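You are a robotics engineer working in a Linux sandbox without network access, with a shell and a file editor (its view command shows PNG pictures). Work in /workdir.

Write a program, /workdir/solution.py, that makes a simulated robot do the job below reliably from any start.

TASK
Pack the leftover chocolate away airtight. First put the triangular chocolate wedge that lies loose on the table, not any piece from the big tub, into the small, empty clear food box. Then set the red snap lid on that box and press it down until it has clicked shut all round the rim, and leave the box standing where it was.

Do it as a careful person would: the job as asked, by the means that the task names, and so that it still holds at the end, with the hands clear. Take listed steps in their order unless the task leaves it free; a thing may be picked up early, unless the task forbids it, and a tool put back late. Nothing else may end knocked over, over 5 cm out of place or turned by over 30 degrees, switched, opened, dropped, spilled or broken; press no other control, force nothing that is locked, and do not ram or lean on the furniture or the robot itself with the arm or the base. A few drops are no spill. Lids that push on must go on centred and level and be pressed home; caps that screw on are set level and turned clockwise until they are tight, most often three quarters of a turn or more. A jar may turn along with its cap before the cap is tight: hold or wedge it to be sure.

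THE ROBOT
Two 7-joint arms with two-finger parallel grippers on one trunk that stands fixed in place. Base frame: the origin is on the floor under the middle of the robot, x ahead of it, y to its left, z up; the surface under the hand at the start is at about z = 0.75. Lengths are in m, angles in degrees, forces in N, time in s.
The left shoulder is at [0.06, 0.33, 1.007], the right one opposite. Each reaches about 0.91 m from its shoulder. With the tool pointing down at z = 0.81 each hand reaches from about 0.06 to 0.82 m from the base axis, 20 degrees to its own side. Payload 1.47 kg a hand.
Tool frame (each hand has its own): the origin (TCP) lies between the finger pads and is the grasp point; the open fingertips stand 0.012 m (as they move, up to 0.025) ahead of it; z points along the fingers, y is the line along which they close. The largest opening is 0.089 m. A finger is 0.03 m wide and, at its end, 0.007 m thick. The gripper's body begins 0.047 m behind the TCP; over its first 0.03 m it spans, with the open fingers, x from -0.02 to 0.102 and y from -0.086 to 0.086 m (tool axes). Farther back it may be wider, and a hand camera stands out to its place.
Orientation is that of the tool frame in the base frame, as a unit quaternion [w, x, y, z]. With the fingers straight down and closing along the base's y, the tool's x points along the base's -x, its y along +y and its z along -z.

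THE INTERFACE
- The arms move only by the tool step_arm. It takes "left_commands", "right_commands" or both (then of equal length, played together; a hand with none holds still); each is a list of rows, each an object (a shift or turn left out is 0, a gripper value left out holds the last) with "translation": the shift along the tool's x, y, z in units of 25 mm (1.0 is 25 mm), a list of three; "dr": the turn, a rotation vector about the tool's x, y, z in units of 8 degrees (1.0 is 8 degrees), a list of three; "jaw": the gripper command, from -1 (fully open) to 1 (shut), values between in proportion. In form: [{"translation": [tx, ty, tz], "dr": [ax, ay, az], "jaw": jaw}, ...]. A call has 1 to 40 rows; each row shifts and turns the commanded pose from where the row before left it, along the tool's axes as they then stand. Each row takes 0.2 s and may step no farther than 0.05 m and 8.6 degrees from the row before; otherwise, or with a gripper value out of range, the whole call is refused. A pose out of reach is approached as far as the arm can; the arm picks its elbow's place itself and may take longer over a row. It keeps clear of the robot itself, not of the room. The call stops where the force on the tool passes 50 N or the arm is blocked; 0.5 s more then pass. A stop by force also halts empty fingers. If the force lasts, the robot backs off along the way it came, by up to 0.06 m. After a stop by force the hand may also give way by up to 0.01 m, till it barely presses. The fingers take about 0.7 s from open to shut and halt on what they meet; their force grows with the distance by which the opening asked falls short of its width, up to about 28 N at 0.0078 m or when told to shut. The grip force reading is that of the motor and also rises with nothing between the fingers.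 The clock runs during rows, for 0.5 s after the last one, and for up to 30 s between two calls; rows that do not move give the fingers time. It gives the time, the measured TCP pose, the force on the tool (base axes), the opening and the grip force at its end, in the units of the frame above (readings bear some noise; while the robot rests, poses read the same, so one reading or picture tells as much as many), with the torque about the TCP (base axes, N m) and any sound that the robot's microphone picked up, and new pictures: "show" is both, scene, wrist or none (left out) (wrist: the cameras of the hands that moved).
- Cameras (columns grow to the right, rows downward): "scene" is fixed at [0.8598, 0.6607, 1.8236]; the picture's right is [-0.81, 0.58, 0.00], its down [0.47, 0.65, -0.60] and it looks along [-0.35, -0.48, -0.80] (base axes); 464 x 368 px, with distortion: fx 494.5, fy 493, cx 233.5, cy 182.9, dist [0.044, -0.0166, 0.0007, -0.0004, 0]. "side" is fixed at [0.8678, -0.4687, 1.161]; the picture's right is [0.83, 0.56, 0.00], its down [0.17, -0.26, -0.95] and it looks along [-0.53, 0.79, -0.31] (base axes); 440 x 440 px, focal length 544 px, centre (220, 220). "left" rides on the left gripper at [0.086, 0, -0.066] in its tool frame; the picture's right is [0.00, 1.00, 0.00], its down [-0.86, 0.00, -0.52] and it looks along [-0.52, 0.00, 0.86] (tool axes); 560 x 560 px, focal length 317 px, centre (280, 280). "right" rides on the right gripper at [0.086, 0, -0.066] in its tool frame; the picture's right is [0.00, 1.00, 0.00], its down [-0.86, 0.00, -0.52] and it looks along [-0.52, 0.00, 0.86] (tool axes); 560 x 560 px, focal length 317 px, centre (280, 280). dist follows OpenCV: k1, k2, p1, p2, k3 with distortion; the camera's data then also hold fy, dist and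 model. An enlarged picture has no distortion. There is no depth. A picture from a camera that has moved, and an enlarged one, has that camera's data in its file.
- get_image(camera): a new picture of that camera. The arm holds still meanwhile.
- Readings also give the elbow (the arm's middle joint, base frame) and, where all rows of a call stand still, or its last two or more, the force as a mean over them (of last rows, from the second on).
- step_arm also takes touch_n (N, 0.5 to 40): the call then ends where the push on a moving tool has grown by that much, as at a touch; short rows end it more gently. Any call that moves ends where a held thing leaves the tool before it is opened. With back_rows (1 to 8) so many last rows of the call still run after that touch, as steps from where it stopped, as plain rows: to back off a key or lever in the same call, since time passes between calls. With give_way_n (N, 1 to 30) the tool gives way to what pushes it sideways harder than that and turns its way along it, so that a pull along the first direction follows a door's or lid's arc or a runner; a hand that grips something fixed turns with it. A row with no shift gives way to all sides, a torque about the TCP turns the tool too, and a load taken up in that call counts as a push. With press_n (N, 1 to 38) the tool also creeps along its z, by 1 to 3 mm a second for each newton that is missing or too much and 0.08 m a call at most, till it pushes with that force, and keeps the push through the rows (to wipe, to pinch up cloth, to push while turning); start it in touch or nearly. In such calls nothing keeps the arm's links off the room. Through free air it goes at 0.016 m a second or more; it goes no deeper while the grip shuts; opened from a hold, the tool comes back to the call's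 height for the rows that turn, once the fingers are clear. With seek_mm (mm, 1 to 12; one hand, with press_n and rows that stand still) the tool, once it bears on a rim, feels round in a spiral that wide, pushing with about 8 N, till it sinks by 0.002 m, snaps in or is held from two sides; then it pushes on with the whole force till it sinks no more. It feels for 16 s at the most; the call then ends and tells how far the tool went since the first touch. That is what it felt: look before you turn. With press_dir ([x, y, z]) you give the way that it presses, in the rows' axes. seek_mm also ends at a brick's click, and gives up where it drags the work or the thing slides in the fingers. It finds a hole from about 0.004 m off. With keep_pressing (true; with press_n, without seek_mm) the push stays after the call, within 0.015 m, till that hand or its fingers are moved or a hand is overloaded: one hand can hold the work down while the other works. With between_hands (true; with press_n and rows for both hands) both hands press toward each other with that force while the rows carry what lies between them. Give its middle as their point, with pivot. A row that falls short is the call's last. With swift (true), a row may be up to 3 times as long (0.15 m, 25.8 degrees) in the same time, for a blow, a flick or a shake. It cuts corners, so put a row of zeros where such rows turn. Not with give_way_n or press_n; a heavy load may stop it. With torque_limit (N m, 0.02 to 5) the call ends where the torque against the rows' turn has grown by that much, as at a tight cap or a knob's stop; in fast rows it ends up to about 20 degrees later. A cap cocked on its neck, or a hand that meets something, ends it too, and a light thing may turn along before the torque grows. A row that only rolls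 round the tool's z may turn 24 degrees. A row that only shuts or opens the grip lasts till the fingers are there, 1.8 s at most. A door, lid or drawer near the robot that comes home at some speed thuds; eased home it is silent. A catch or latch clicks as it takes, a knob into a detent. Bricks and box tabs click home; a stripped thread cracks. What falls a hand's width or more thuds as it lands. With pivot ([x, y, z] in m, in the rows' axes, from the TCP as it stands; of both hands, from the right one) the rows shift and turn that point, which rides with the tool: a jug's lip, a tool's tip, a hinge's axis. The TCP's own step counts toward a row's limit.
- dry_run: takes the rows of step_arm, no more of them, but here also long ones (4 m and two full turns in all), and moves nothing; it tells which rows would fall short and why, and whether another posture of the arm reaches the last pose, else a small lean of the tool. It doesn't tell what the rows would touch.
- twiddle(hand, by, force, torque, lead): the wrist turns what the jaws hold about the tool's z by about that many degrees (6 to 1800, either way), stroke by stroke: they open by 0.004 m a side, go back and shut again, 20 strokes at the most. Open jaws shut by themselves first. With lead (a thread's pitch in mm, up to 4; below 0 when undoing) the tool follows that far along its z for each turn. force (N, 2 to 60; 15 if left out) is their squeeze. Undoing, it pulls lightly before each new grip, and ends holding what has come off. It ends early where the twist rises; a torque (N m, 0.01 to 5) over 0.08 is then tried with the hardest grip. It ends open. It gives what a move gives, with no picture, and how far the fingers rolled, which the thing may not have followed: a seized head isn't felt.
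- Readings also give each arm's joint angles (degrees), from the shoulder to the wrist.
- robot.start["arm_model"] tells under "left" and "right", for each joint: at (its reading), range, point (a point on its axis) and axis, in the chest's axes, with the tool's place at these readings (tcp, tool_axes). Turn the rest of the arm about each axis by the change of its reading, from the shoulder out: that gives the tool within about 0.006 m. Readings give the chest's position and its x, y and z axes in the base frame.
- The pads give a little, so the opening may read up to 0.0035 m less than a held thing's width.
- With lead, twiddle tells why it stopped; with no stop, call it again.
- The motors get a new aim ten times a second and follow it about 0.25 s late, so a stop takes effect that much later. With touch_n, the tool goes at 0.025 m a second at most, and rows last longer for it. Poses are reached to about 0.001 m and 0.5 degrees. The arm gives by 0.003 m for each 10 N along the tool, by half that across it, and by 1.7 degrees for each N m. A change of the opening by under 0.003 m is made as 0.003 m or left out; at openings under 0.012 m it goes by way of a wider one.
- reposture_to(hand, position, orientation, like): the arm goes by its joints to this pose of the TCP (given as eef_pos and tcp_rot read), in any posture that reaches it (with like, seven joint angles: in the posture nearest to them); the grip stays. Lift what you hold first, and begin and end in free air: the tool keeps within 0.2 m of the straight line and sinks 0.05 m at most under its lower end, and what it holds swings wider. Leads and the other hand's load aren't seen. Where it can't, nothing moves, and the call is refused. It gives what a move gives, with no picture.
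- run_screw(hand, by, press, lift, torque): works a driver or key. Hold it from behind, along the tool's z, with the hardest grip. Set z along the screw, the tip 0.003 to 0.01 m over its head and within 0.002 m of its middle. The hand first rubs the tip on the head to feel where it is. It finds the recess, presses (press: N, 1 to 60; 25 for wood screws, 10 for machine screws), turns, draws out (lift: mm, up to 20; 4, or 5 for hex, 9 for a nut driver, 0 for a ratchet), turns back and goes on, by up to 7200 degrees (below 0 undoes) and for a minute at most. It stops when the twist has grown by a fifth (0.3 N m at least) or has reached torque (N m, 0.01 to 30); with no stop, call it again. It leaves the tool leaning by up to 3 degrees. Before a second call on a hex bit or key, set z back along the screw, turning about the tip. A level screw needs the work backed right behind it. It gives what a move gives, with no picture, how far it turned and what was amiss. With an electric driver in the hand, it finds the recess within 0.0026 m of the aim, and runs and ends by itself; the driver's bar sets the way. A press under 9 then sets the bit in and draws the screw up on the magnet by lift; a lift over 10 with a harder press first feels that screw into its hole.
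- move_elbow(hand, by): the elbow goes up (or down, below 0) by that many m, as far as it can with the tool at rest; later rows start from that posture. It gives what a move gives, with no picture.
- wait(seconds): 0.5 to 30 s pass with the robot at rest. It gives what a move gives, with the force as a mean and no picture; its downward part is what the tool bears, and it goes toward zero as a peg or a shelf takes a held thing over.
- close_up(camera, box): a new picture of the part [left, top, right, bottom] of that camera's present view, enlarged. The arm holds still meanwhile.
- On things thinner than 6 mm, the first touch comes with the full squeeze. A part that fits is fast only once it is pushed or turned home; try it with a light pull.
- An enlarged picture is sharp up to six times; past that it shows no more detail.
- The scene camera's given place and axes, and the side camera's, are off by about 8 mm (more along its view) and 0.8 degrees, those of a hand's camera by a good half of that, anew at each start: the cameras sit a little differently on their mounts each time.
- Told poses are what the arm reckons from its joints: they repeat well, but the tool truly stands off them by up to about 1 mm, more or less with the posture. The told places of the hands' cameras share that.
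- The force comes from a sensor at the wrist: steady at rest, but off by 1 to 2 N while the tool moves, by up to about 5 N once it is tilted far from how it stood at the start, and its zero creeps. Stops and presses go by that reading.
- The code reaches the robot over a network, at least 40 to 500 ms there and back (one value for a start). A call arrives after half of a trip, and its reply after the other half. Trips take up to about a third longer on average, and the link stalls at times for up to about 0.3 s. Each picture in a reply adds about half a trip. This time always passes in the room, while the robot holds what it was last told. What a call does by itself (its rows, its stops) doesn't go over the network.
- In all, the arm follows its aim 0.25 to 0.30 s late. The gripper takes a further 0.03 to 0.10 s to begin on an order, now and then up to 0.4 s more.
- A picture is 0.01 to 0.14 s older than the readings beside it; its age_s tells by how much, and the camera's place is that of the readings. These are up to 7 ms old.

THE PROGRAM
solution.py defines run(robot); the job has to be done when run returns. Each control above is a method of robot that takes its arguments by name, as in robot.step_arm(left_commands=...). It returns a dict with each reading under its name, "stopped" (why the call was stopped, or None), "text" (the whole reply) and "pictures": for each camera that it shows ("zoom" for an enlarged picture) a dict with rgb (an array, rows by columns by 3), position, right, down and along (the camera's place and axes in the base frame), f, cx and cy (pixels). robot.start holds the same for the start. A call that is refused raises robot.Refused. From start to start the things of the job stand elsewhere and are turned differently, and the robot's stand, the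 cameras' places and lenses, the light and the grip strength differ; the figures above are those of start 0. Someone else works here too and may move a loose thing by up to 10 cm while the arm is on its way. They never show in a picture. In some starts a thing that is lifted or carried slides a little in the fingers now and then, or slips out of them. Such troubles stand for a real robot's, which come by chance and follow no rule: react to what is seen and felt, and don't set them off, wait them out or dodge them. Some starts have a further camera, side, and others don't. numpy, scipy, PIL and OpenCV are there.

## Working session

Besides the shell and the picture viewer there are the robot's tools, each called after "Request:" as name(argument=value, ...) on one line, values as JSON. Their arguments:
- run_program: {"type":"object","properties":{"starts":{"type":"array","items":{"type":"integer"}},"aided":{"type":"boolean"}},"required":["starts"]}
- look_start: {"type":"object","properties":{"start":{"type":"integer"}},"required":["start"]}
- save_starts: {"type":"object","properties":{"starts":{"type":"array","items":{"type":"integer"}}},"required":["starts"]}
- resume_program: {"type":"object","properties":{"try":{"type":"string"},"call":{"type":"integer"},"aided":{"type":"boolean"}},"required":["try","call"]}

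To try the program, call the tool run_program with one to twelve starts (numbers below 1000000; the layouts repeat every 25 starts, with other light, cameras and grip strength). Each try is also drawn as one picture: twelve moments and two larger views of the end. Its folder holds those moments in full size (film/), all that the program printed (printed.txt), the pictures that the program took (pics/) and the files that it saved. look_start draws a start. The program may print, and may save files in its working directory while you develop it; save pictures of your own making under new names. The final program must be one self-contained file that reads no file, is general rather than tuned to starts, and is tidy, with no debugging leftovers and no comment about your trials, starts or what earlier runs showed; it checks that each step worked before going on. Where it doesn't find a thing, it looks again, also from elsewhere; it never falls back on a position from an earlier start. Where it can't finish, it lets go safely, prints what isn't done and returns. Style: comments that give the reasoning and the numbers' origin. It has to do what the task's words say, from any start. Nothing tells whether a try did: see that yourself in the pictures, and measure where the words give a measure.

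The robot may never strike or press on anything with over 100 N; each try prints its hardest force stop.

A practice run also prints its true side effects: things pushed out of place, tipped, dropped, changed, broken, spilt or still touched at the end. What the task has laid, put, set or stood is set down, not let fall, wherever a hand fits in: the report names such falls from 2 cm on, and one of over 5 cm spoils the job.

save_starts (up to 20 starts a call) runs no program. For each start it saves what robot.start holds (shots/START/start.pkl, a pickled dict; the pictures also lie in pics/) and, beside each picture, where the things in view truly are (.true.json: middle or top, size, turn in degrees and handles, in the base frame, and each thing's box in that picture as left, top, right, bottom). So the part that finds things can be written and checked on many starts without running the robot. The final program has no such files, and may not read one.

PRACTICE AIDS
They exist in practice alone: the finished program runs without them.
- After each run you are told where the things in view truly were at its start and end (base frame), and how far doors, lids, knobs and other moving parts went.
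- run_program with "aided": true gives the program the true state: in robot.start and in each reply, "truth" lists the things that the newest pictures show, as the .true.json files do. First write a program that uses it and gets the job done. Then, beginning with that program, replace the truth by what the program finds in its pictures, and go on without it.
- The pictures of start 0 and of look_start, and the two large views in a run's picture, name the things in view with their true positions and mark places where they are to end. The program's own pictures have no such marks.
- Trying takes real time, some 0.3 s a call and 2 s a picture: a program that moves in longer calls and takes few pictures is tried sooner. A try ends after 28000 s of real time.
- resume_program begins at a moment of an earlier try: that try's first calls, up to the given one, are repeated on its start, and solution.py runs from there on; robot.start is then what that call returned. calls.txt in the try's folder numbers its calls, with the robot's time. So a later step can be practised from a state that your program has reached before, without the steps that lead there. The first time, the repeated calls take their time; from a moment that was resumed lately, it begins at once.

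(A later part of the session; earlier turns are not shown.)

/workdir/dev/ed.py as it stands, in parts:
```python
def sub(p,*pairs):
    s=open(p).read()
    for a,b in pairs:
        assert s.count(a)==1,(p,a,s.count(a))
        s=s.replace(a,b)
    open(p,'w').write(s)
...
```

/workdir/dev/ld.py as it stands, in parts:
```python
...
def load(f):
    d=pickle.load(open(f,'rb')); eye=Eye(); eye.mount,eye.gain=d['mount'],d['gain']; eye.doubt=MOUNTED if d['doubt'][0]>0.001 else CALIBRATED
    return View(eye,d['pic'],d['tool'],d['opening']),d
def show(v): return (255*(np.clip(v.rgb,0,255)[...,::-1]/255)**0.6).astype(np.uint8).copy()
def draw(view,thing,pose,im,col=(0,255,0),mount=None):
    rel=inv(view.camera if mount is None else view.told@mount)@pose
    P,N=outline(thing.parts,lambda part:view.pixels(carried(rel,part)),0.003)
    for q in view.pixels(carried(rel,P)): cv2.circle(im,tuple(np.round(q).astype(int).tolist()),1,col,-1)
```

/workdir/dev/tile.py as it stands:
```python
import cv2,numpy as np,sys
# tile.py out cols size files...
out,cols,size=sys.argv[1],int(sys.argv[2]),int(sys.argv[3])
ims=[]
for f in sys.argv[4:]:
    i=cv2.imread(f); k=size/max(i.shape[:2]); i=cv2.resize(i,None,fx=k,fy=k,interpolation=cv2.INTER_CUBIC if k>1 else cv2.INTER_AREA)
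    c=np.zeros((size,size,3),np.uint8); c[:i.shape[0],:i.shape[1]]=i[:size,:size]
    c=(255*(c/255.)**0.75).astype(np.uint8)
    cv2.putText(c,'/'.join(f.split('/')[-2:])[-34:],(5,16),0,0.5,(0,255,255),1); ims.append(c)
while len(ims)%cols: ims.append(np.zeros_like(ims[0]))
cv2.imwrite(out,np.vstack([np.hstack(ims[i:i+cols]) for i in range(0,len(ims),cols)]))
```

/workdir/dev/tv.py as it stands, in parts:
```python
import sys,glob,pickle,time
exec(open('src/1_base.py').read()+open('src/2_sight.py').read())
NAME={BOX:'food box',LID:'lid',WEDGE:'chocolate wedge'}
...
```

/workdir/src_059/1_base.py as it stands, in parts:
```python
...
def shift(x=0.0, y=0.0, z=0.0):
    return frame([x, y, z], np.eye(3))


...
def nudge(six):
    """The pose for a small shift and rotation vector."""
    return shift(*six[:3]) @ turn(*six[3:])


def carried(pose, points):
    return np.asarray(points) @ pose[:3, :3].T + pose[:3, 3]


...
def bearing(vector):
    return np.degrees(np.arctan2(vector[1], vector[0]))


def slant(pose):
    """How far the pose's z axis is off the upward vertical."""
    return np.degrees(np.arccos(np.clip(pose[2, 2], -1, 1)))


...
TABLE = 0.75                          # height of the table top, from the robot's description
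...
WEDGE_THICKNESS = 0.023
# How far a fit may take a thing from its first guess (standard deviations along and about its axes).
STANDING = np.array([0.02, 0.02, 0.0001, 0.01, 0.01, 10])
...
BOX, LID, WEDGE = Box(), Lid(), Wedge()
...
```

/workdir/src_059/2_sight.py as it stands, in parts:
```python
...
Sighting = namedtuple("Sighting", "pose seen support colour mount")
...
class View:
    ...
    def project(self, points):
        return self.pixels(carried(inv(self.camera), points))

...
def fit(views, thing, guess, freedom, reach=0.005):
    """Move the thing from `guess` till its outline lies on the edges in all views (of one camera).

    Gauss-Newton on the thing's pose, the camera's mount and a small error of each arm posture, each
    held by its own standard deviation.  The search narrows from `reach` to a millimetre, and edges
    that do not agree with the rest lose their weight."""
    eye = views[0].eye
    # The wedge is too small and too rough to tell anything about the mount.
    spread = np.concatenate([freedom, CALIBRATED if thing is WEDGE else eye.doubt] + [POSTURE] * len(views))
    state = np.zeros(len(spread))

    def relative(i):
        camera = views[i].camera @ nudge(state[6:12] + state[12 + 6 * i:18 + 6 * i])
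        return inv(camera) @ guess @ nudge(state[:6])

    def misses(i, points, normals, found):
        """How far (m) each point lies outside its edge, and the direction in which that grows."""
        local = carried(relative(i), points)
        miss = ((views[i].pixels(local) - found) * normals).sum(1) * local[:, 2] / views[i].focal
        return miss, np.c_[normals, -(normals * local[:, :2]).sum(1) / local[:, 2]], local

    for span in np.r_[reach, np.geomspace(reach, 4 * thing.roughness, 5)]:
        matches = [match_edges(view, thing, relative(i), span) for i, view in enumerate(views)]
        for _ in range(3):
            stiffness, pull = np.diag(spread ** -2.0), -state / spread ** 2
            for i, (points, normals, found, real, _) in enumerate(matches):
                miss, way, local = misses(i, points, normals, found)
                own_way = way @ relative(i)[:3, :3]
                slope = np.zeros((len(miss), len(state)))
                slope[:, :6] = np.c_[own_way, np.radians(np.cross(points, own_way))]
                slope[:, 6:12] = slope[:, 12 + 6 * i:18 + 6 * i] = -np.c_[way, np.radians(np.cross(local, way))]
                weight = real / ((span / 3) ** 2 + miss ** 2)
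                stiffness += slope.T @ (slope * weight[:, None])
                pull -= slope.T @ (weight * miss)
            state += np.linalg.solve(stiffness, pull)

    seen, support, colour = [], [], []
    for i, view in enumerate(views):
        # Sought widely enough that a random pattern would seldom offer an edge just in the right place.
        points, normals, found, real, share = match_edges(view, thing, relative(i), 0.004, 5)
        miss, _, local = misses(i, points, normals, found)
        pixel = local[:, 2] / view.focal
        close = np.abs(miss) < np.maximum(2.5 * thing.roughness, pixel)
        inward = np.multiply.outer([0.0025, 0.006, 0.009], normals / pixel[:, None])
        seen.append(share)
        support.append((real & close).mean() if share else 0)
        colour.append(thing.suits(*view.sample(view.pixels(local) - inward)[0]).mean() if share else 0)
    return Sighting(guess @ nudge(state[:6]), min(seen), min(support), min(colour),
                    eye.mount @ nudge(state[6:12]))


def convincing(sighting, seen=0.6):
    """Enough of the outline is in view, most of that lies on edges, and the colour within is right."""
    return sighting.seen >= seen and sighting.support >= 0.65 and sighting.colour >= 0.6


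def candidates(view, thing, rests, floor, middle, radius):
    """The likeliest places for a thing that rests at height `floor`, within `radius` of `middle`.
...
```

Request:
run_program(starts=[125,130,132,137,140,142], aided=true)

```text
start 125: the program ran to its end; ended at 267 s after 106 calls; force stops 0; side effects: none; picture: runs/059_start125/film.png
truly, at the start (base frame, m): chocolate wedge middle [0.698, 0.156, 0.761], turned 20.0 degrees; food box middle [0.519, 0.143, 0.78], turned -170.0 degrees; lid middle [0.6, -0.023, 0.768], turned -90.0 degrees
truly, at the end (base frame, m): chocolate wedge middle [0.529, 0.146, 0.765], turned 85.0 degrees; food box middle [0.521, 0.14, 0.78], turned -170.0 degrees
truly, parts that move: gas knob turns from 0 (shut) to 170 (open) degrees: 0 at the start, 0 to 0 on the way, 0 at the end; cartridge lever slides from 0 (shut) to 34 (open) mm: 34 at the start, 34 to 34 on the way, 34 at the end
   FELL rel [-0.006  0.006] z 0.82 yaw 2 tilt 10 box [0.519, 0.143] -170.0
Done: the wedge is in the box and the lid has clicked shut.
end t=266.9 pictures 24 lid [0.521, 0.14, 0.809] 10.0

start 130: the program ran to its end; ended at 167 s after 71 calls; force stops 0; side effects: none; picture: runs/059_start130/film.png
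truly, at the start (base frame, m): chocolate wedge middle [0.697, 0.175, 0.761], turned 101.0 degrees; food box middle [0.516, 0.154, 0.78], turned -151.0 degrees; lid middle [0.6, -0.037, 0.768], turned -90.0 degrees
truly, at the end (base frame, m): chocolate wedge middle [0.619, 0.097, 0.773], turned -39.0 degrees; food box middle [0.516, 0.154, 0.78], turned -151.0 degrees
truly, parts that move: gas knob turns from 0 (shut) to 170 (open) degrees: 0 at the start, 0 to 0 on the way, 0 at the end
   TRUTH t=57.8 chocolate wedge [0.697, 0.176, 0.761] 101.0 -> [0.619, 0.097, 0.773] -39.0 tilt 93
   FELL rel [-0.062  0.1  ] z 0.773 yaw -68 tilt 93 box [0.516, 0.154] -151.0
  SETBACK t=66.8 v9 no hand can bring the wedge to the box
  SETBACK t=106.7 v14 the wedge has moved
  SETBACK t=124.6 v17 the wedge has moved
  SETBACK t=142.6 v20 the wedge has moved
  SETBACK t=160.1 v23 the wedge has moved
Not done: the wedge is not in the box, and the lid is not on it.
end t=166.8 pictures 23 lid [0.6, -0.037, 0.768] -90.0

start 132: the program ran to its end; ended at 349 s after 138 calls; force stops 0; side effects: none; picture: runs/059_start132/film.png
truly, at the start (base frame, m): chocolate wedge middle [0.677, 0.218, 0.761], turned -1.0 degrees; food box middle [0.524, 0.045, 0.78], turned 93.0 degrees; lid middle [0.495, -0.2, 0.768], turned -90.0 degrees
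truly, at the end (base frame, m): chocolate wedge middle [0.536, 0.036, 0.765], turned -12.0 degrees; food box middle [0.527, 0.046, 0.78], turned 94.0 degrees
truly, parts that move: kitchen scale tare button slides from 0 (shut) to 2 (open) mm: -0 at the start, -0 to -0 on the way, -0 at the end
   TRUTH t=62.8 chocolate wedge [0.677, 0.219, 0.761] -1.0 -> [0.611, 0.145, 0.761] 2.0 tilt 0
   FELL rel [ 0.095 -0.092] z 0.761 yaw 89 tilt 0 box [0.524, 0.045] 93.0
   FELL rel [ 0.111 -0.09 ] z 0.761 yaw -66 tilt 0 box [0.524, 0.045] 93.0
   FELL rel [-0.024 -0.019] z 0.819 yaw -2 tilt 14 box [0.524, 0.045] 93.0
Done: the wedge is in the box and the lid has clicked shut.
end t=348.7 pictures 35 lid [0.527, 0.046, 0.809] -86.0

start 137: the program ran to its end; ended at 389 s after 158 calls; force stops 0; side effects: none; picture: runs/059_start137/film.png
truly, at the start (base frame, m): chocolate wedge middle [0.603, 0.267, 0.761], turned -103.0 degrees; food box middle [0.451, 0.043, 0.78], turned 92.0 degrees; lid middle [0.55, -0.14, 0.768], turned -90.0 degrees
truly, at the end (base frame, m): chocolate wedge middle [0.454, 0.036, 0.765], turned -15.0 degrees; food box middle [0.446, 0.044, 0.78], turned 91.0 degrees; kitchen scale tare button middle [0.689, -0.545, 0.769], slid to -0.0 (shut 0.0, open 0.002)
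truly, parts that move: kitchen scale tare button slides from 0 (shut) to 2 (open) mm: -0 at the start, -0 to -0 on the way, -0 at the end; cartridge lever slides from 0 (shut) to 34 (open) mm: 34 at the start, 34 to 34 on the way, 34 at the end; cartridge cover turns from 0 (shut) to 100 (open) degrees: -0 at the start, -0 to -0 on the way, -0 at the end
   TRUTH t=144.0 lid [0.551, -0.14, 0.768] -90.0 -> [0.525, -0.047, 0.769] -124.0 tilt 1
   FELL rel [-0.093 -0.071] z 0.768 yaw -36 tilt 0 box [0.451, 0.043] 92.0
   FELL rel [-0.041 -0.075] z 0.788 yaw -17 tilt 40 box [0.444, 0.046] 91.0
   FELL rel [ 0.001 -0.025] z 0.814 yaw 3 tilt 13 box [0.444, 0.046] 91.0
   FELL rel [ 0.001 -0.06 ] z 0.792 yaw 1 tilt 48 box [0.444, 0.046] 91.0
Done: the wedge is in the box and the lid has clicked shut.
end t=388.3 pictures 40 lid [0.446, 0.044, 0.809] -89.0

start 140: the program ran to its end; ended at 253 s after 117 calls; force stops 0; side effects: none; picture: runs/059_start140/film.png
truly, at the start (base frame, m): chocolate wedge middle [0.551, 0.317, 0.761], turned -168.0 degrees; food box middle [0.532, 0.214, 0.78], turned -176.0 degrees; lid middle [0.6, -0.037, 0.768], turned -90.0 degrees
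truly, at the end (base frame, m): chocolate wedge middle [0.551, 0.216, 0.777], turned -140.0 degrees; food box middle [0.537, 0.204, 0.78], turned -178.0 degrees; lid middle [0.537, 0.204, 0.809], turned 2.0 degrees
   TRUTH t=56.1 chocolate wedge [0.551, 0.317, 0.761] -168.0 -> [0.55, 0.217, 0.777] -140.0 tilt 93
   FELL rel [-0.015 -0.011] z 0.777 yaw 38 tilt 93 box [0.535, 0.205] -178.0
   TRUTH t=92.3 lid [0.601, -0.036, 0.768] -89.0 -> [0.578, 0.068, 0.768] 1.0 tilt 0
   FELL rel [-0.038  0.138] z 0.768 yaw -1 tilt 0 box [0.535, 0.205] -178.0
   FELL rel [-0.032  0.141] z 0.768 yaw 0 tilt 0 box [0.535, 0.205] -178.0
Done: the wedge is in the box and the lid has clicked shut.
end t=253.1 pictures 27 lid [0.537, 0.204, 0.809] 2.0

start 142: the program ran to its end; ended at 329 s after 154 calls; force stops 0; side effects: none; picture: runs/059_start142/film.png
truly, at the start (base frame, m): chocolate wedge middle [0.656, 0.554, 0.761], turned -143.0 degrees; food box middle [0.624, 0.203, 0.78], turned -168.0 degrees; lid middle [0.6, -0.023, 0.768], turned -90.0 degrees
truly, at the end (base frame, m): chocolate wedge middle [0.619, 0.197, 0.765], turned -104.0 degrees; food box middle [0.627, 0.206, 0.78], turned -169.0 degrees
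truly, parts that move: gas knob turns from 0 (shut) to 170 (open) degrees: 0 at the start, 0 to 0 on the way, 0 at the end; cartridge lever slides from 0 (shut) to 34 (open) mm: 34 at the start, 34 to 34 on the way, 34 at the end; cartridge cover turns from 0 (shut) to 100 (open) degrees: -0 at the start, -0 to -0 on the way, -0 at the end
   TRUTH t=113.7 lid [0.6, -0.023, 0.768] -89.0 -> [0.618, 0.032, 0.768] -47.0 tilt 0
   FELL rel [0.041 0.166] z 0.768 yaw -59 tilt 0 box [0.624, 0.203] -168.0
   FELL rel [ 0.003 -0.003] z 0.82 yaw 0 tilt 10 box [0.624, 0.203] -168.0
  SETBACK t=184.1 v23 the grip on the lid is wrong
  SETBACK t=209.7 v27 the grip on the lid is wrong
Done: the wedge is in the box and the lid has clicked shut.
end t=328.6 pictures 38 lid [0.627, 0.206, 0.809] 11.0
```

```bash
cd /workdir; grep -v " mv " runs/059_start130/log.txt | sed -n '12,40p' | cut -c1-165; python dev/tile.py view/a.png 3 460 runs/059_start130/o09.jpg runs/059_start130/o13.jpg runs/059_start130/o14.jpg
```

```text
 plan left cost 0.0 tool tilt 0 at [-0.001  0.01   0.025] relay False
  feel False t=48.4 z 0.8203 short 0.0 F [-0.2, -0.1, -0.4] w 0.0781
 v7 confirm wedge seen 1.00 sup 0.97 col 0.86 at [0.7004 0.1694 0.75  ] yaw 102.3 tilt 0.0 err [-1.1  0.9  0.3] 1.3 truetilt 0 
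  feel False t=54.2 z 0.7747 short -0.6 F [-0.3, -0.1, -0.2] w 0.0781
 v8 confirm wedge seen 1.00 sup 0.99 col 0.88 at [0.7006 0.1694 0.75  ] yaw 102.3 tilt 0.0 err [-0.9  0.9  0.3] 1.3 truetilt 0 
  sabotage at row 12
   TRUTH t=57.8 chocolate wedge [0.697, 0.176, 0.761] 101.0 -> [0.619, 0.097, 0.773] -39.0 tilt 93
  SETBACK t=62.8 v8 the wedge slipped out of the fingers
 v9 locate box seen 0.93 sup 0.99 col 1.00 at [0.5157 0.154  0.75  ] yaw 29.5 tilt 0.0 err [-0.3  0.   0.5] 0.5 truetilt 0
   FELL rel [-0.062  0.1  ] z 0.773 yaw -68 tilt 93 box [0.516, 0.154] -151.0
 v9 locate wedge NONE
take t=66.8 left wedge
  SETBACK t=66.8 v9 no hand can bring the wedge to the box
 v10 locate box seen 1.00 sup 1.00 col 1.00 at [0.5174 0.1519 0.75  ] yaw 29.6 tilt 0.0 err [ 1.4 -2.1  0.5] 0.6 truetilt 0
 v11 locate box seen 1.00 sup 0.93 col 1.00 at [0.5167 0.1595 0.75  ] yaw 29.8 tilt 0.0 err [0.7 5.5 0.5] 0.8 truetilt 0
 v11 locate wedge NONE
take t=79.2 right wedge
 v12 locate lid seen 1.00 sup 0.96 col 1.00 at [ 0.6012 -0.0375  0.751 ] yaw 90.3 tilt 0.5 err [ 1.1 -0.7  1.3] 0.3 truetilt 0
 v12 locate wedge seen 1.00 sup 0.93 col 1.00 at [0.6278 0.1008 0.7723] yaw 110.0 tilt 90.0 err [-3.1  3.6  6.2] -31.0 truetilt 93
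 plan left cost 0.0 tool tilt 90 at [ 0.011 -0.001  0.012] relay False
 v13 locate wedge seen 1.00 sup 0.95 col 1.00 at [0.6071 0.094  0.7763] yaw 106.0 tilt 90.0 err [-3.2  7.6  1.9] -35.0 truetilt 93
 plan left cost 0.0 tool tilt 90 at [-0.004  0.006  0.012] relay False
  feel False t=106.7 z 0.8276 short -0.4 F [-0.2, -0.3, -0.1] w 0.0425
 v14 confirm wedge seen 1.00 sup 1.00 col 0.97 at [0.6069 0.0949 0.7617] yaw 106.0 tilt 90.0 err [ -3.4   8.5 -12.1] -35.0 truetilt 93 
  SETBACK t=106.7 v14 the wedge has moved
 v15 locate box seen 1.00 sup 0.94 col 1.00 at [0.5156 0.1539 0.75  ] yaw 29.5 tilt 0.0 err [-0.4 -0.1  0.5] 0.5 truetilt 0
 v15 locate wedge NONE
take t=112.4 left wedge
 plan left cost 0.0 tool tilt 90 at [-0.004  0.006  0.012] relay False
```

View /workdir/view/a.png

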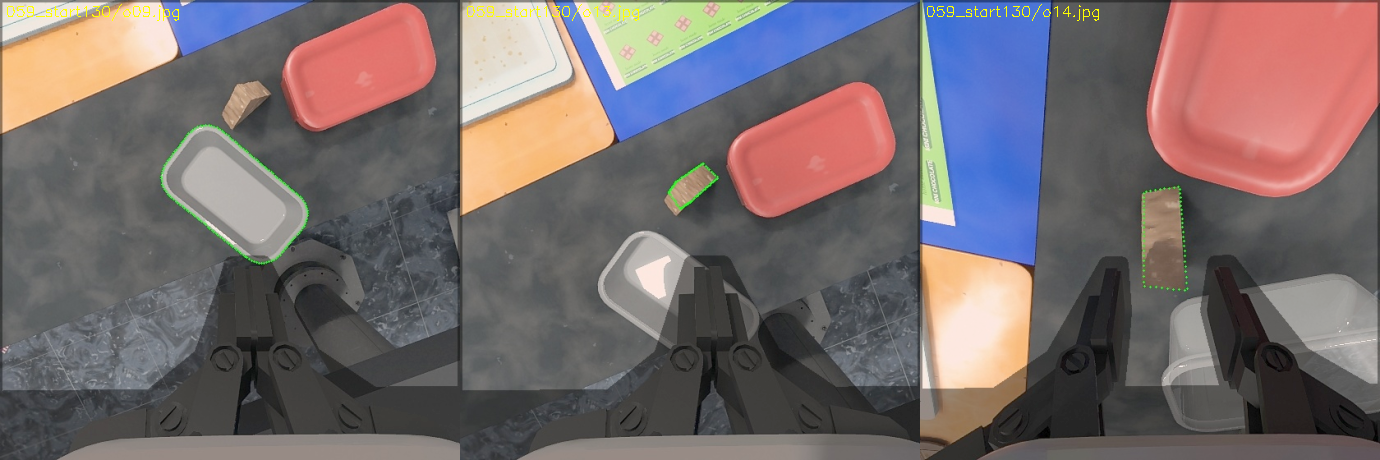

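```bash
cd /workdir; cat > /tmp/e.py <<'EOF'
exec(open('dev/ed.py').read())
sub('src/2_sight.py',
('''    state = np.zeros(len(spread))

    def relative(i):
        camera = views[i].camera @ nudge(state[6:12] + state[12 + 6 * i:18 + 6 * i])
        return inv(camera) @ guess @ nudge(state[:6])
''','''    state, origin = np.zeros(len(spread)), shift(*guess[:3, 3])
    attitude = inv(origin) @ guess

    def relative(i):
        camera = views[i].camera @ nudge(state[6:12] + state[12 + 6 * i:18 + 6 * i])
        return inv(camera) @ origin @ nudge(state[:6]) @ attitude
'''),
('''                own_way = way @ relative(i)[:3, :3]
                slope = np.zeros((len(miss), len(state)))
                slope[:, :6] = np.c_[own_way, np.radians(np.cross(points, own_way))]
''','''                base_way = way @ views[i].camera[:3, :3].T
                slope = np.zeros((len(miss), len(state)))
                slope[:, :6] = np.c_[base_way, np.radians(np.cross(carried(attitude, points), base_way))]
'''),
('''    return Sighting(guess @ nudge(state[:6]), min''','''    return Sighting(origin @ nudge(state[:6]) @ attitude, min'''))
sub('src/1_base.py',('''(standard deviations along and about its axes).''','''(standard deviations along and about x, y, z).'''))
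EOF
python /tmp/e.py; export OMP_NUM_THREADS=1 OPENBLAS_NUM_THREADS=1; cat > /tmp/t.py <<'EOF'
exec(open('dev/ld.py').read())
ims=[]
for n in (9,11,12,13,14,16):
    v,d=load(f'runs/059_start130/v{n:02d}.pkl')
    t=time.time(); gs=candidates(v,WEDGE,WEDGE.rests,TABLE,(0.619,0.097),0.13 if n not in (11,12) else 0.3)
    ss=sorted([fit([v],WEDGE,g,WEDGE.freedom,0.005+v.eye.doubt[2]/2) for g in gs],key=lambda s:-s.support*s.seen**.5*convincing(s))
    print(n,round(time.time()-t,1),[(round(s.support,2),round(s.colour,2),carried(s.pose,[0,0,0.0115]).round(3).tolist(),int(slant(s.pose)),int(bearing(s.pose[:3,2]))) for s in ss[:3]])
    im=show(v); draw(v,WEDGE,ss[0].pose,im); u=v.project([0.619,0.097,0.77]).astype(int); ims.append(cv2.resize(cv2.getRectSubPix(im,(140,140),tuple(map(float,u))),(280,280)))
cv2.imwrite('view/a.png',np.vstack([np.hstack(ims[:3]),np.hstack(ims[3:])]))
EOF
python /tmp/t.py | sed 's/np.float[0-9]*//g'
```

```text
9 1.0 [((1.0), (1.0), [0.617, 0.1, 0.766], 90, 18), ((0.87), (1.0), [0.617, 0.1, 0.767], 89, -161), ((0.73), (1.0), [0.617, 0.1, 0.769], 90, 18)]
11 1.6 [((1.0), (1.0), [0.619, 0.107, 0.766], 90, 19), ((0.87), (1.0), [0.619, 0.106, 0.767], 89, -162), ((0.73), (0.99), [0.618, 0.108, 0.769], 90, 18)]
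12 4.2 [((1.0), (1.0), [0.618, 0.1, 0.766], 90, 19), ((0.95), (1.0), [0.62, 0.094, 0.769], 90, 19), ((0.93), (1.0), [0.619, 0.097, 0.766], 89, -160)]
13 1.2 [((1.0), (1.0), [0.617, 0.1, 0.766], 90, 19), ((0.96), (1.0), [0.619, 0.095, 0.769], 90, 18), ((0.91), (1.0), [0.616, 0.101, 0.769], 89, -159)]
14 1.2 [((1.0), (0.98), [0.619, 0.1, 0.766], 90, 16), ((0.98), (0.97), [0.62, 0.095, 0.769], 90, 16), ((0.93), (0.97), [0.619, 0.1, 0.769], 90, -165)]
16 1.0 [((1.0), (1.0), [0.617, 0.1, 0.766], 90, 19), ((0.92), (1.0), [0.619, 0.095, 0.769], 90, 19), ((0.92), (1.0), [0.618, 0.097, 0.766], 89, -159)]
```

View /workdir/view/a.png

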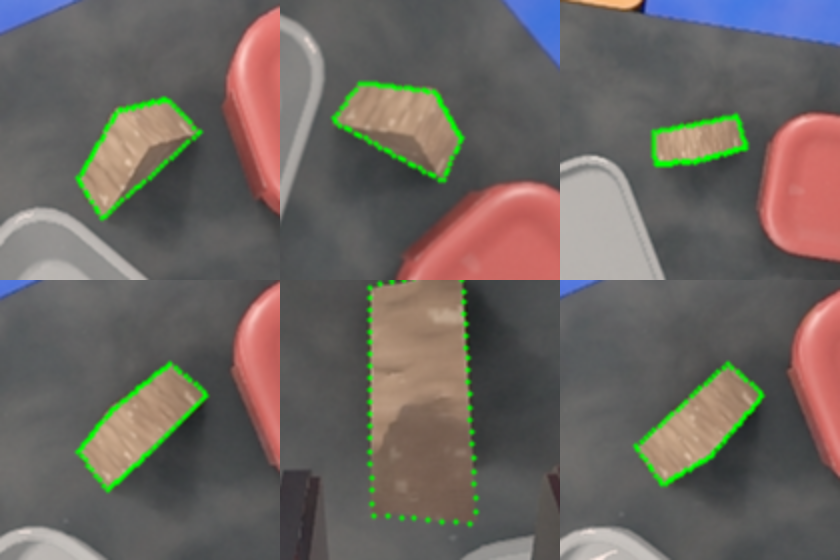

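```bash
cd /workdir && cat dev/build.sh && wc -l src/*.py && cat src/1_base.py
```

```text
#!/bin/bash
# build.sh [0|1] [lid drops] [wedge drops]: with the development wrapper (quiet / verbose); no argument: the final program
cd /workdir; cat src/[1-5]_*.py > solution.py
if [ -n "$1" ]; then echo "VERBOSE = $1; SABOTAGE = {'lid': ${2:-0}, 'wedge': ${3:-0}}" >> solution.py; [ -n "$RESUME" ] && echo "RESUME = $RESUME" >> solution.py; cat dev/debug.py >> solution.py; fi
  271 src/1_base.py
  272 src/2_sight.py
  218 src/3_hand.py
  217 src/4_plan.py
  395 src/5_job.py
 1373 total
"""Put the loose chocolate wedge into the small clear box, then snap the red lid shut on it.

The three things are found by fitting their outlines to pictures from the hand cameras.  The lid's
skirt has only half a millimetre of play on the box, while a hand camera sits several millimetres
off its told place, so each hand first calibrates its camera on a thing of known shape.  Every step
is checked by sight or touch; one that did not work is begun again from a fresh look.

Poses are 4 x 4 matrices in the base frame; lengths are in m, angles in degrees, forces in N.
"""
import itertools
from collections import namedtuple

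import cv2
import numpy as np
from numpy.linalg import inv, norm
from scipy.ndimage import gaussian_filter1d
from scipy.spatial.transform import Rotation


class Setback(Exception):
    """A step did not go as planned and has to be begun again."""


class Slip(Setback):
    """A thing has left the fingers, at about this pose."""

    def __init__(self, thing, pose):
        super().__init__(f"the {thing.name} slipped out of the fingers")
        self.thing, self.pose = thing, pose


# ---------------------------------------------------------------------------------------- geometry

def frame(position, axes):
    pose = np.eye(4)
    pose[:3, :3], pose[:3, 3] = axes, position
    return pose


def shift(x=0.0, y=0.0, z=0.0):
    return frame([x, y, z], np.eye(3))


def turn(x=0.0, y=0.0, z=0.0):
    return frame([0, 0, 0], Rotation.from_rotvec([x, y, z], degrees=True).as_matrix())


def nudge(six):
    """The pose for a small shift and rotation vector."""
    return shift(*six[:3]) @ turn(*six[3:])


def carried(pose, points):
    return np.asarray(points) @ pose[:3, :3].T + pose[:3, 3]


def turn_of(pose):
    return Rotation.from_matrix(pose[:3, :3]).as_rotvec(degrees=True)


def bearing(vector):
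    return np.degrees(np.arctan2(vector[1], vector[0]))


def slant(pose):
    """How far the pose's z axis is off the upward vertical."""
    return np.degrees(np.arccos(np.clip(pose[2, 2], -1, 1)))


def apart(a, b):
    """The level distance between two poses."""
    return norm(a[:2, 3] - b[:2, 3])


def rounded_loop(length, width, radius, z):
    """Points round a rectangle with round corners; length and width are half sizes."""
    angles = np.radians([corner + step for corner in range(0, 360, 90) for step in np.linspace(0, 90, 13)])
    signs = np.repeat([(1, 1), (-1, 1), (-1, -1), (1, -1)], 13, axis=0)
    points = signs * [length - radius, width - radius] + radius * np.c_[np.cos(angles), np.sin(angles)]
    return np.c_[points, np.full(len(points), z)]


def block(xs, ys, zs):
    return np.array(list(itertools.product(xs, ys, zs)))


# --------------------------------------------------------------------------------------- the robot

TABLE = 0.75                          # height of the table top, from the robot's description
DOWN = np.diag([-1.0, 1, -1, 1])      # the tool with its fingers straight down
FULL_OPENING = 0.089
# The hand camera in the tool frame, as described: its columns are the picture's right, down and view.
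CAMERA = shift(0.086, 0, -0.066) @ turn(y=-31.2) @ turn(z=90)
# Things are framed 8 degrees above the picture's middle, where the fingers do not hide them.
GAZE = 23.0
# Standard deviations (shift, rotation) of a hand camera's true place: as mounted, after calibration,
# and from one arm posture to the next.
MOUNTED = np.array([0.005, 0.005, 0.010, 0.5, 0.5, 0.5])
CALIBRATED = np.array([0.0002, 0.0002, 0.0003, 0.03, 0.03, 0.03])
POSTURE = np.array([0.0003, 0.0003, 0.0003, 0.05, 0.05, 0.05])
# Points on the gripper's body, as described, and on the wrist behind it.
PALM = block(np.linspace(-0.02, 0.102, 5), np.linspace(-0.086, 0.086, 7), (-0.047, -0.06))
WRIST = block((-0.045, 0, 0.045), (-0.045, 0, 0.045), (-0.1, -0.14, -0.18, -0.22))


def fingertip(opening):
    """How far the fingertips stand ahead of the TCP: they swing on an arc (gauged on the table top)."""
    return np.interp(opening, [0, 0.015, 0.03, 0.05, 0.07, 0.089],
                     [0.0243, 0.0253, 0.0252, 0.0230, 0.0187, 0.0123])


def finger_corners(opening):
    """The fingers as convex parts in the tool frame: 0.03 wide, and thickening from tip to knuckle."""
    tip, inner = fingertip(opening), opening / 2
    levels = [block((-0.016, 0.016), (inner, inner + thick), [tip - back])
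              for back, thick in ((0, 0.008), (0.02, 0.012), (0.047, 0.018), (0.062, 0.034))]
    return [np.vstack(pair) * [1, side, 1] for side in (1, -1) for pair in zip(levels, levels[1:])]


# -------------------------------------------------------------------------------------- the things
# Each thing's frame has its origin in the middle of its footprint.  The sizes were measured by fitting
# these very shapes to enlarged pictures taken from several sides and distances.

RIM = 0.061                           # height of the box
RIM_SIZE = (0.0810, 0.0451, 0.0263)   # half length, half width and corner radius of its rim
LID_SIZE = (0.0847, 0.0489, 0.0301)   # the same of the lid
SKIRT_FOOT = 0.010                    # the lid stands on a tab at each end; its skirt begins this high
LID_TOP = 0.027                       # top of the lid's raised border
PANEL = 0.0233                        # top of the sunken panel within the border
WEDGE_CORNERS = np.array([(-0.0137, 0.0363), (-0.0184, -0.0302), (0.0323, -0.0062)])   # its lower face
WEDGE_TAPER = 0.91                    # the upper face is this much smaller
WEDGE_THICKNESS = 0.023
# How far a fit may take a thing from its first guess (standard deviations along and about x, y, z).
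STANDING = np.array([0.02, 0.02, 0.0001, 0.01, 0.01, 10])
FREE = np.array([0.02, 0.02, 0.01, 5, 5, 10])


def band(size, low, high, top):
    """An upright band with a shoulder of 1.4 mm at its top, as both the rim and the lid have."""
    return np.vstack([rounded_loop(*size, low), rounded_loop(*size, high),
                      rounded_loop(*(np.array(size) - 0.0014), top)])


def between(value, low, high, soft):
    return np.clip(np.minimum(value - low, high - value) / soft + 0.5, 0, 1)


def tints(rgb):
    """Red over green and green over blue, as shares of the brightness."""
    total = rgb.sum(-1) + 10
    return (rgb[..., 0] - rgb[..., 1]) / total, (rgb[..., 1] - rgb[..., 2]) / total


def falling(profiles):
    """How fast a level falls, per pixel, along profiles that are sampled every half pixel."""
    return -2 * gaussian_filter1d(profiles, 1.5, axis=1, order=1)


class Thing:
    """What the eye needs to know of a thing.

    parts: its convex parts.  level: a measure of colour that falls at its outline.  colour: how well
    a colour suits it, from 0 to 1.  rests, yaws, tile: the poses tried in a search, and the patch
    over which its silhouette keeps its shape.  roughness: how closely its edge follows the model."""
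    rests, yaws, tile, roughness, freedom = [np.eye(4)], range(0, 180, 4), 0.3, 0.00025, STANDING

    def step(self, fall):
        """How strong an edge is, given the fall of the level across it."""
        return fall[..., 0]

    def edge(self, profiles):
        return self.step(falling(self.level(profiles)))

    def suits(self, near, middle, deep):
        """Whether the colours 2.5, 6 and 9 mm within the outline are right."""
        return self.colour(deep)


class Box(Thing):
    """Clear plastic: its 5 mm wide rim shows as a whitish band on any dark or coloured ground."""
    name, size, top = "box", RIM_SIZE, RIM
    parts = [band(RIM_SIZE, 0.0576, 0.0596, RIM)]

    def level(self, rgb):
        return rgb.min(-1, keepdims=True)

    def colour(self, rgb):
        red, yellow = tints(rgb)
        return between(red, -0.2, 0.16, 0.06) * between(yellow, -0.35, 0.14, 0.06)

    def suits(self, near, middle, deep):
        """Within the rim it gets darker again, even where the wall beyond looks as white."""
        return self.colour(near) * (near.min(-1) > 1.03 * np.minimum(middle, deep).min(-1))


class Lid(Thing):
    """Pure red: green and blue are equally low, unlike in the orange table top."""
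    name, size, top, freedom = "lid", LID_SIZE, LID_TOP, FREE
    parts = [band(LID_SIZE, 0.0104, 0.0248, LID_TOP)] + [
        block((end * 0.082, end * 0.0846), (-0.025, 0.025), (0, 0.02)) for end in (1, -1)]
    rests = [np.eye(4), shift(z=LID_TOP) @ turn(x=180)]

    def level(self, rgb):
        return rgb[..., :1] - rgb[..., 1:2] - np.abs(rgb[..., 1:2] - rgb[..., 2:])

    def edge(self, profiles):
        """An edge with more red beyond it is only a step from light to shade."""
        return super().edge(profiles) * (1 - 0.9 * np.roll(self.colour(profiles), -5, axis=1))

    def colour(self, rgb):
        red, yellow = tints(rgb)
        return between(red, 0.16, 1, 0.08) * between(yellow, -0.06, 0.09, 0.04)


def wedge_sides():
    """For each flank of the wedge: its outward normal, its distance from the middle, the far corner."""
    for i in range(3):
        first, second, far = np.roll(WEDGE_CORNERS, -i, axis=0)
        along = (second - first) / norm(second - first)
        outward = np.array([along[1], -along[0]])
        yield outward, first @ outward, far


class Wedge(Thing):
    """Tan on its faces and brown on its broken flanks, which are uneven by a millimetre."""
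    name, top = "wedge", WEDGE_THICKNESS
    parts = [np.r_[np.c_[WEDGE_CORNERS, np.zeros(3)], np.c_[WEDGE_TAPER * WEDGE_CORNERS, np.full(3, top)]]]
    # It lies on a face; after a fall it may lie on the other face or stand on a flank.
    rests = [np.eye(4), shift(z=WEDGE_THICKNESS) @ turn(x=180)] + [
        shift(z=distance) @ turn(y=90) @ turn(z=-bearing(outward)) @ shift(z=-WEDGE_THICKNESS / 2)
        for outward, distance, _ in wedge_sides()]
    yaws, tile, roughness = range(0, 360, 8), 0.06, 0.0008

    def level(self, rgb):
        """Hue counts for more than brightness, which differs between its own faces."""
        return np.stack([300 * tint for tint in tints(rgb)] + [5 * np.sqrt(rgb.sum(-1))], axis=-1)

    def step(self, fall):
        """The ground may be lighter or darker, so any step in colour counts."""
        return norm(fall, axis=-1)

    def edge(self, profiles):
        tan = self.colour(profiles)
        return super().edge(profiles) * np.roll(tan, 4, axis=1) * (2.5 - 1.8 * np.roll(tan, -4, axis=1))

    def colour(self, rgb):
        red, yellow = tints(rgb)
        return between(red, 0.04, 0.24, 0.04) * between(yellow, 0.02, 0.15, 0.04)


BOX, LID, WEDGE = Box(), Lid(), Wedge()


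def foot(thing, place):
    """The height of the thing's lowest point."""
    return carried(place, np.vstack(thing.parts))[:, 2].min()


def lifted(thing, place, height):
    """The thing's pose straight over `place`, with its foot at that height."""
    return shift(z=height - foot(thing, place)) @ place


def gap_to(thing, pose, points):
    """The least level distance of those points that are low enough to meet the box or the lid."""
    local = carried(inv(pose), points)
    length, width, radius = thing.size
    beyond = np.abs(local[local[:, 2] < thing.top + 0.004, :2]) - [length - radius, width - radius]
    return np.min(norm(np.maximum(beyond, 0), axis=1) - radius, initial=1.0)
```

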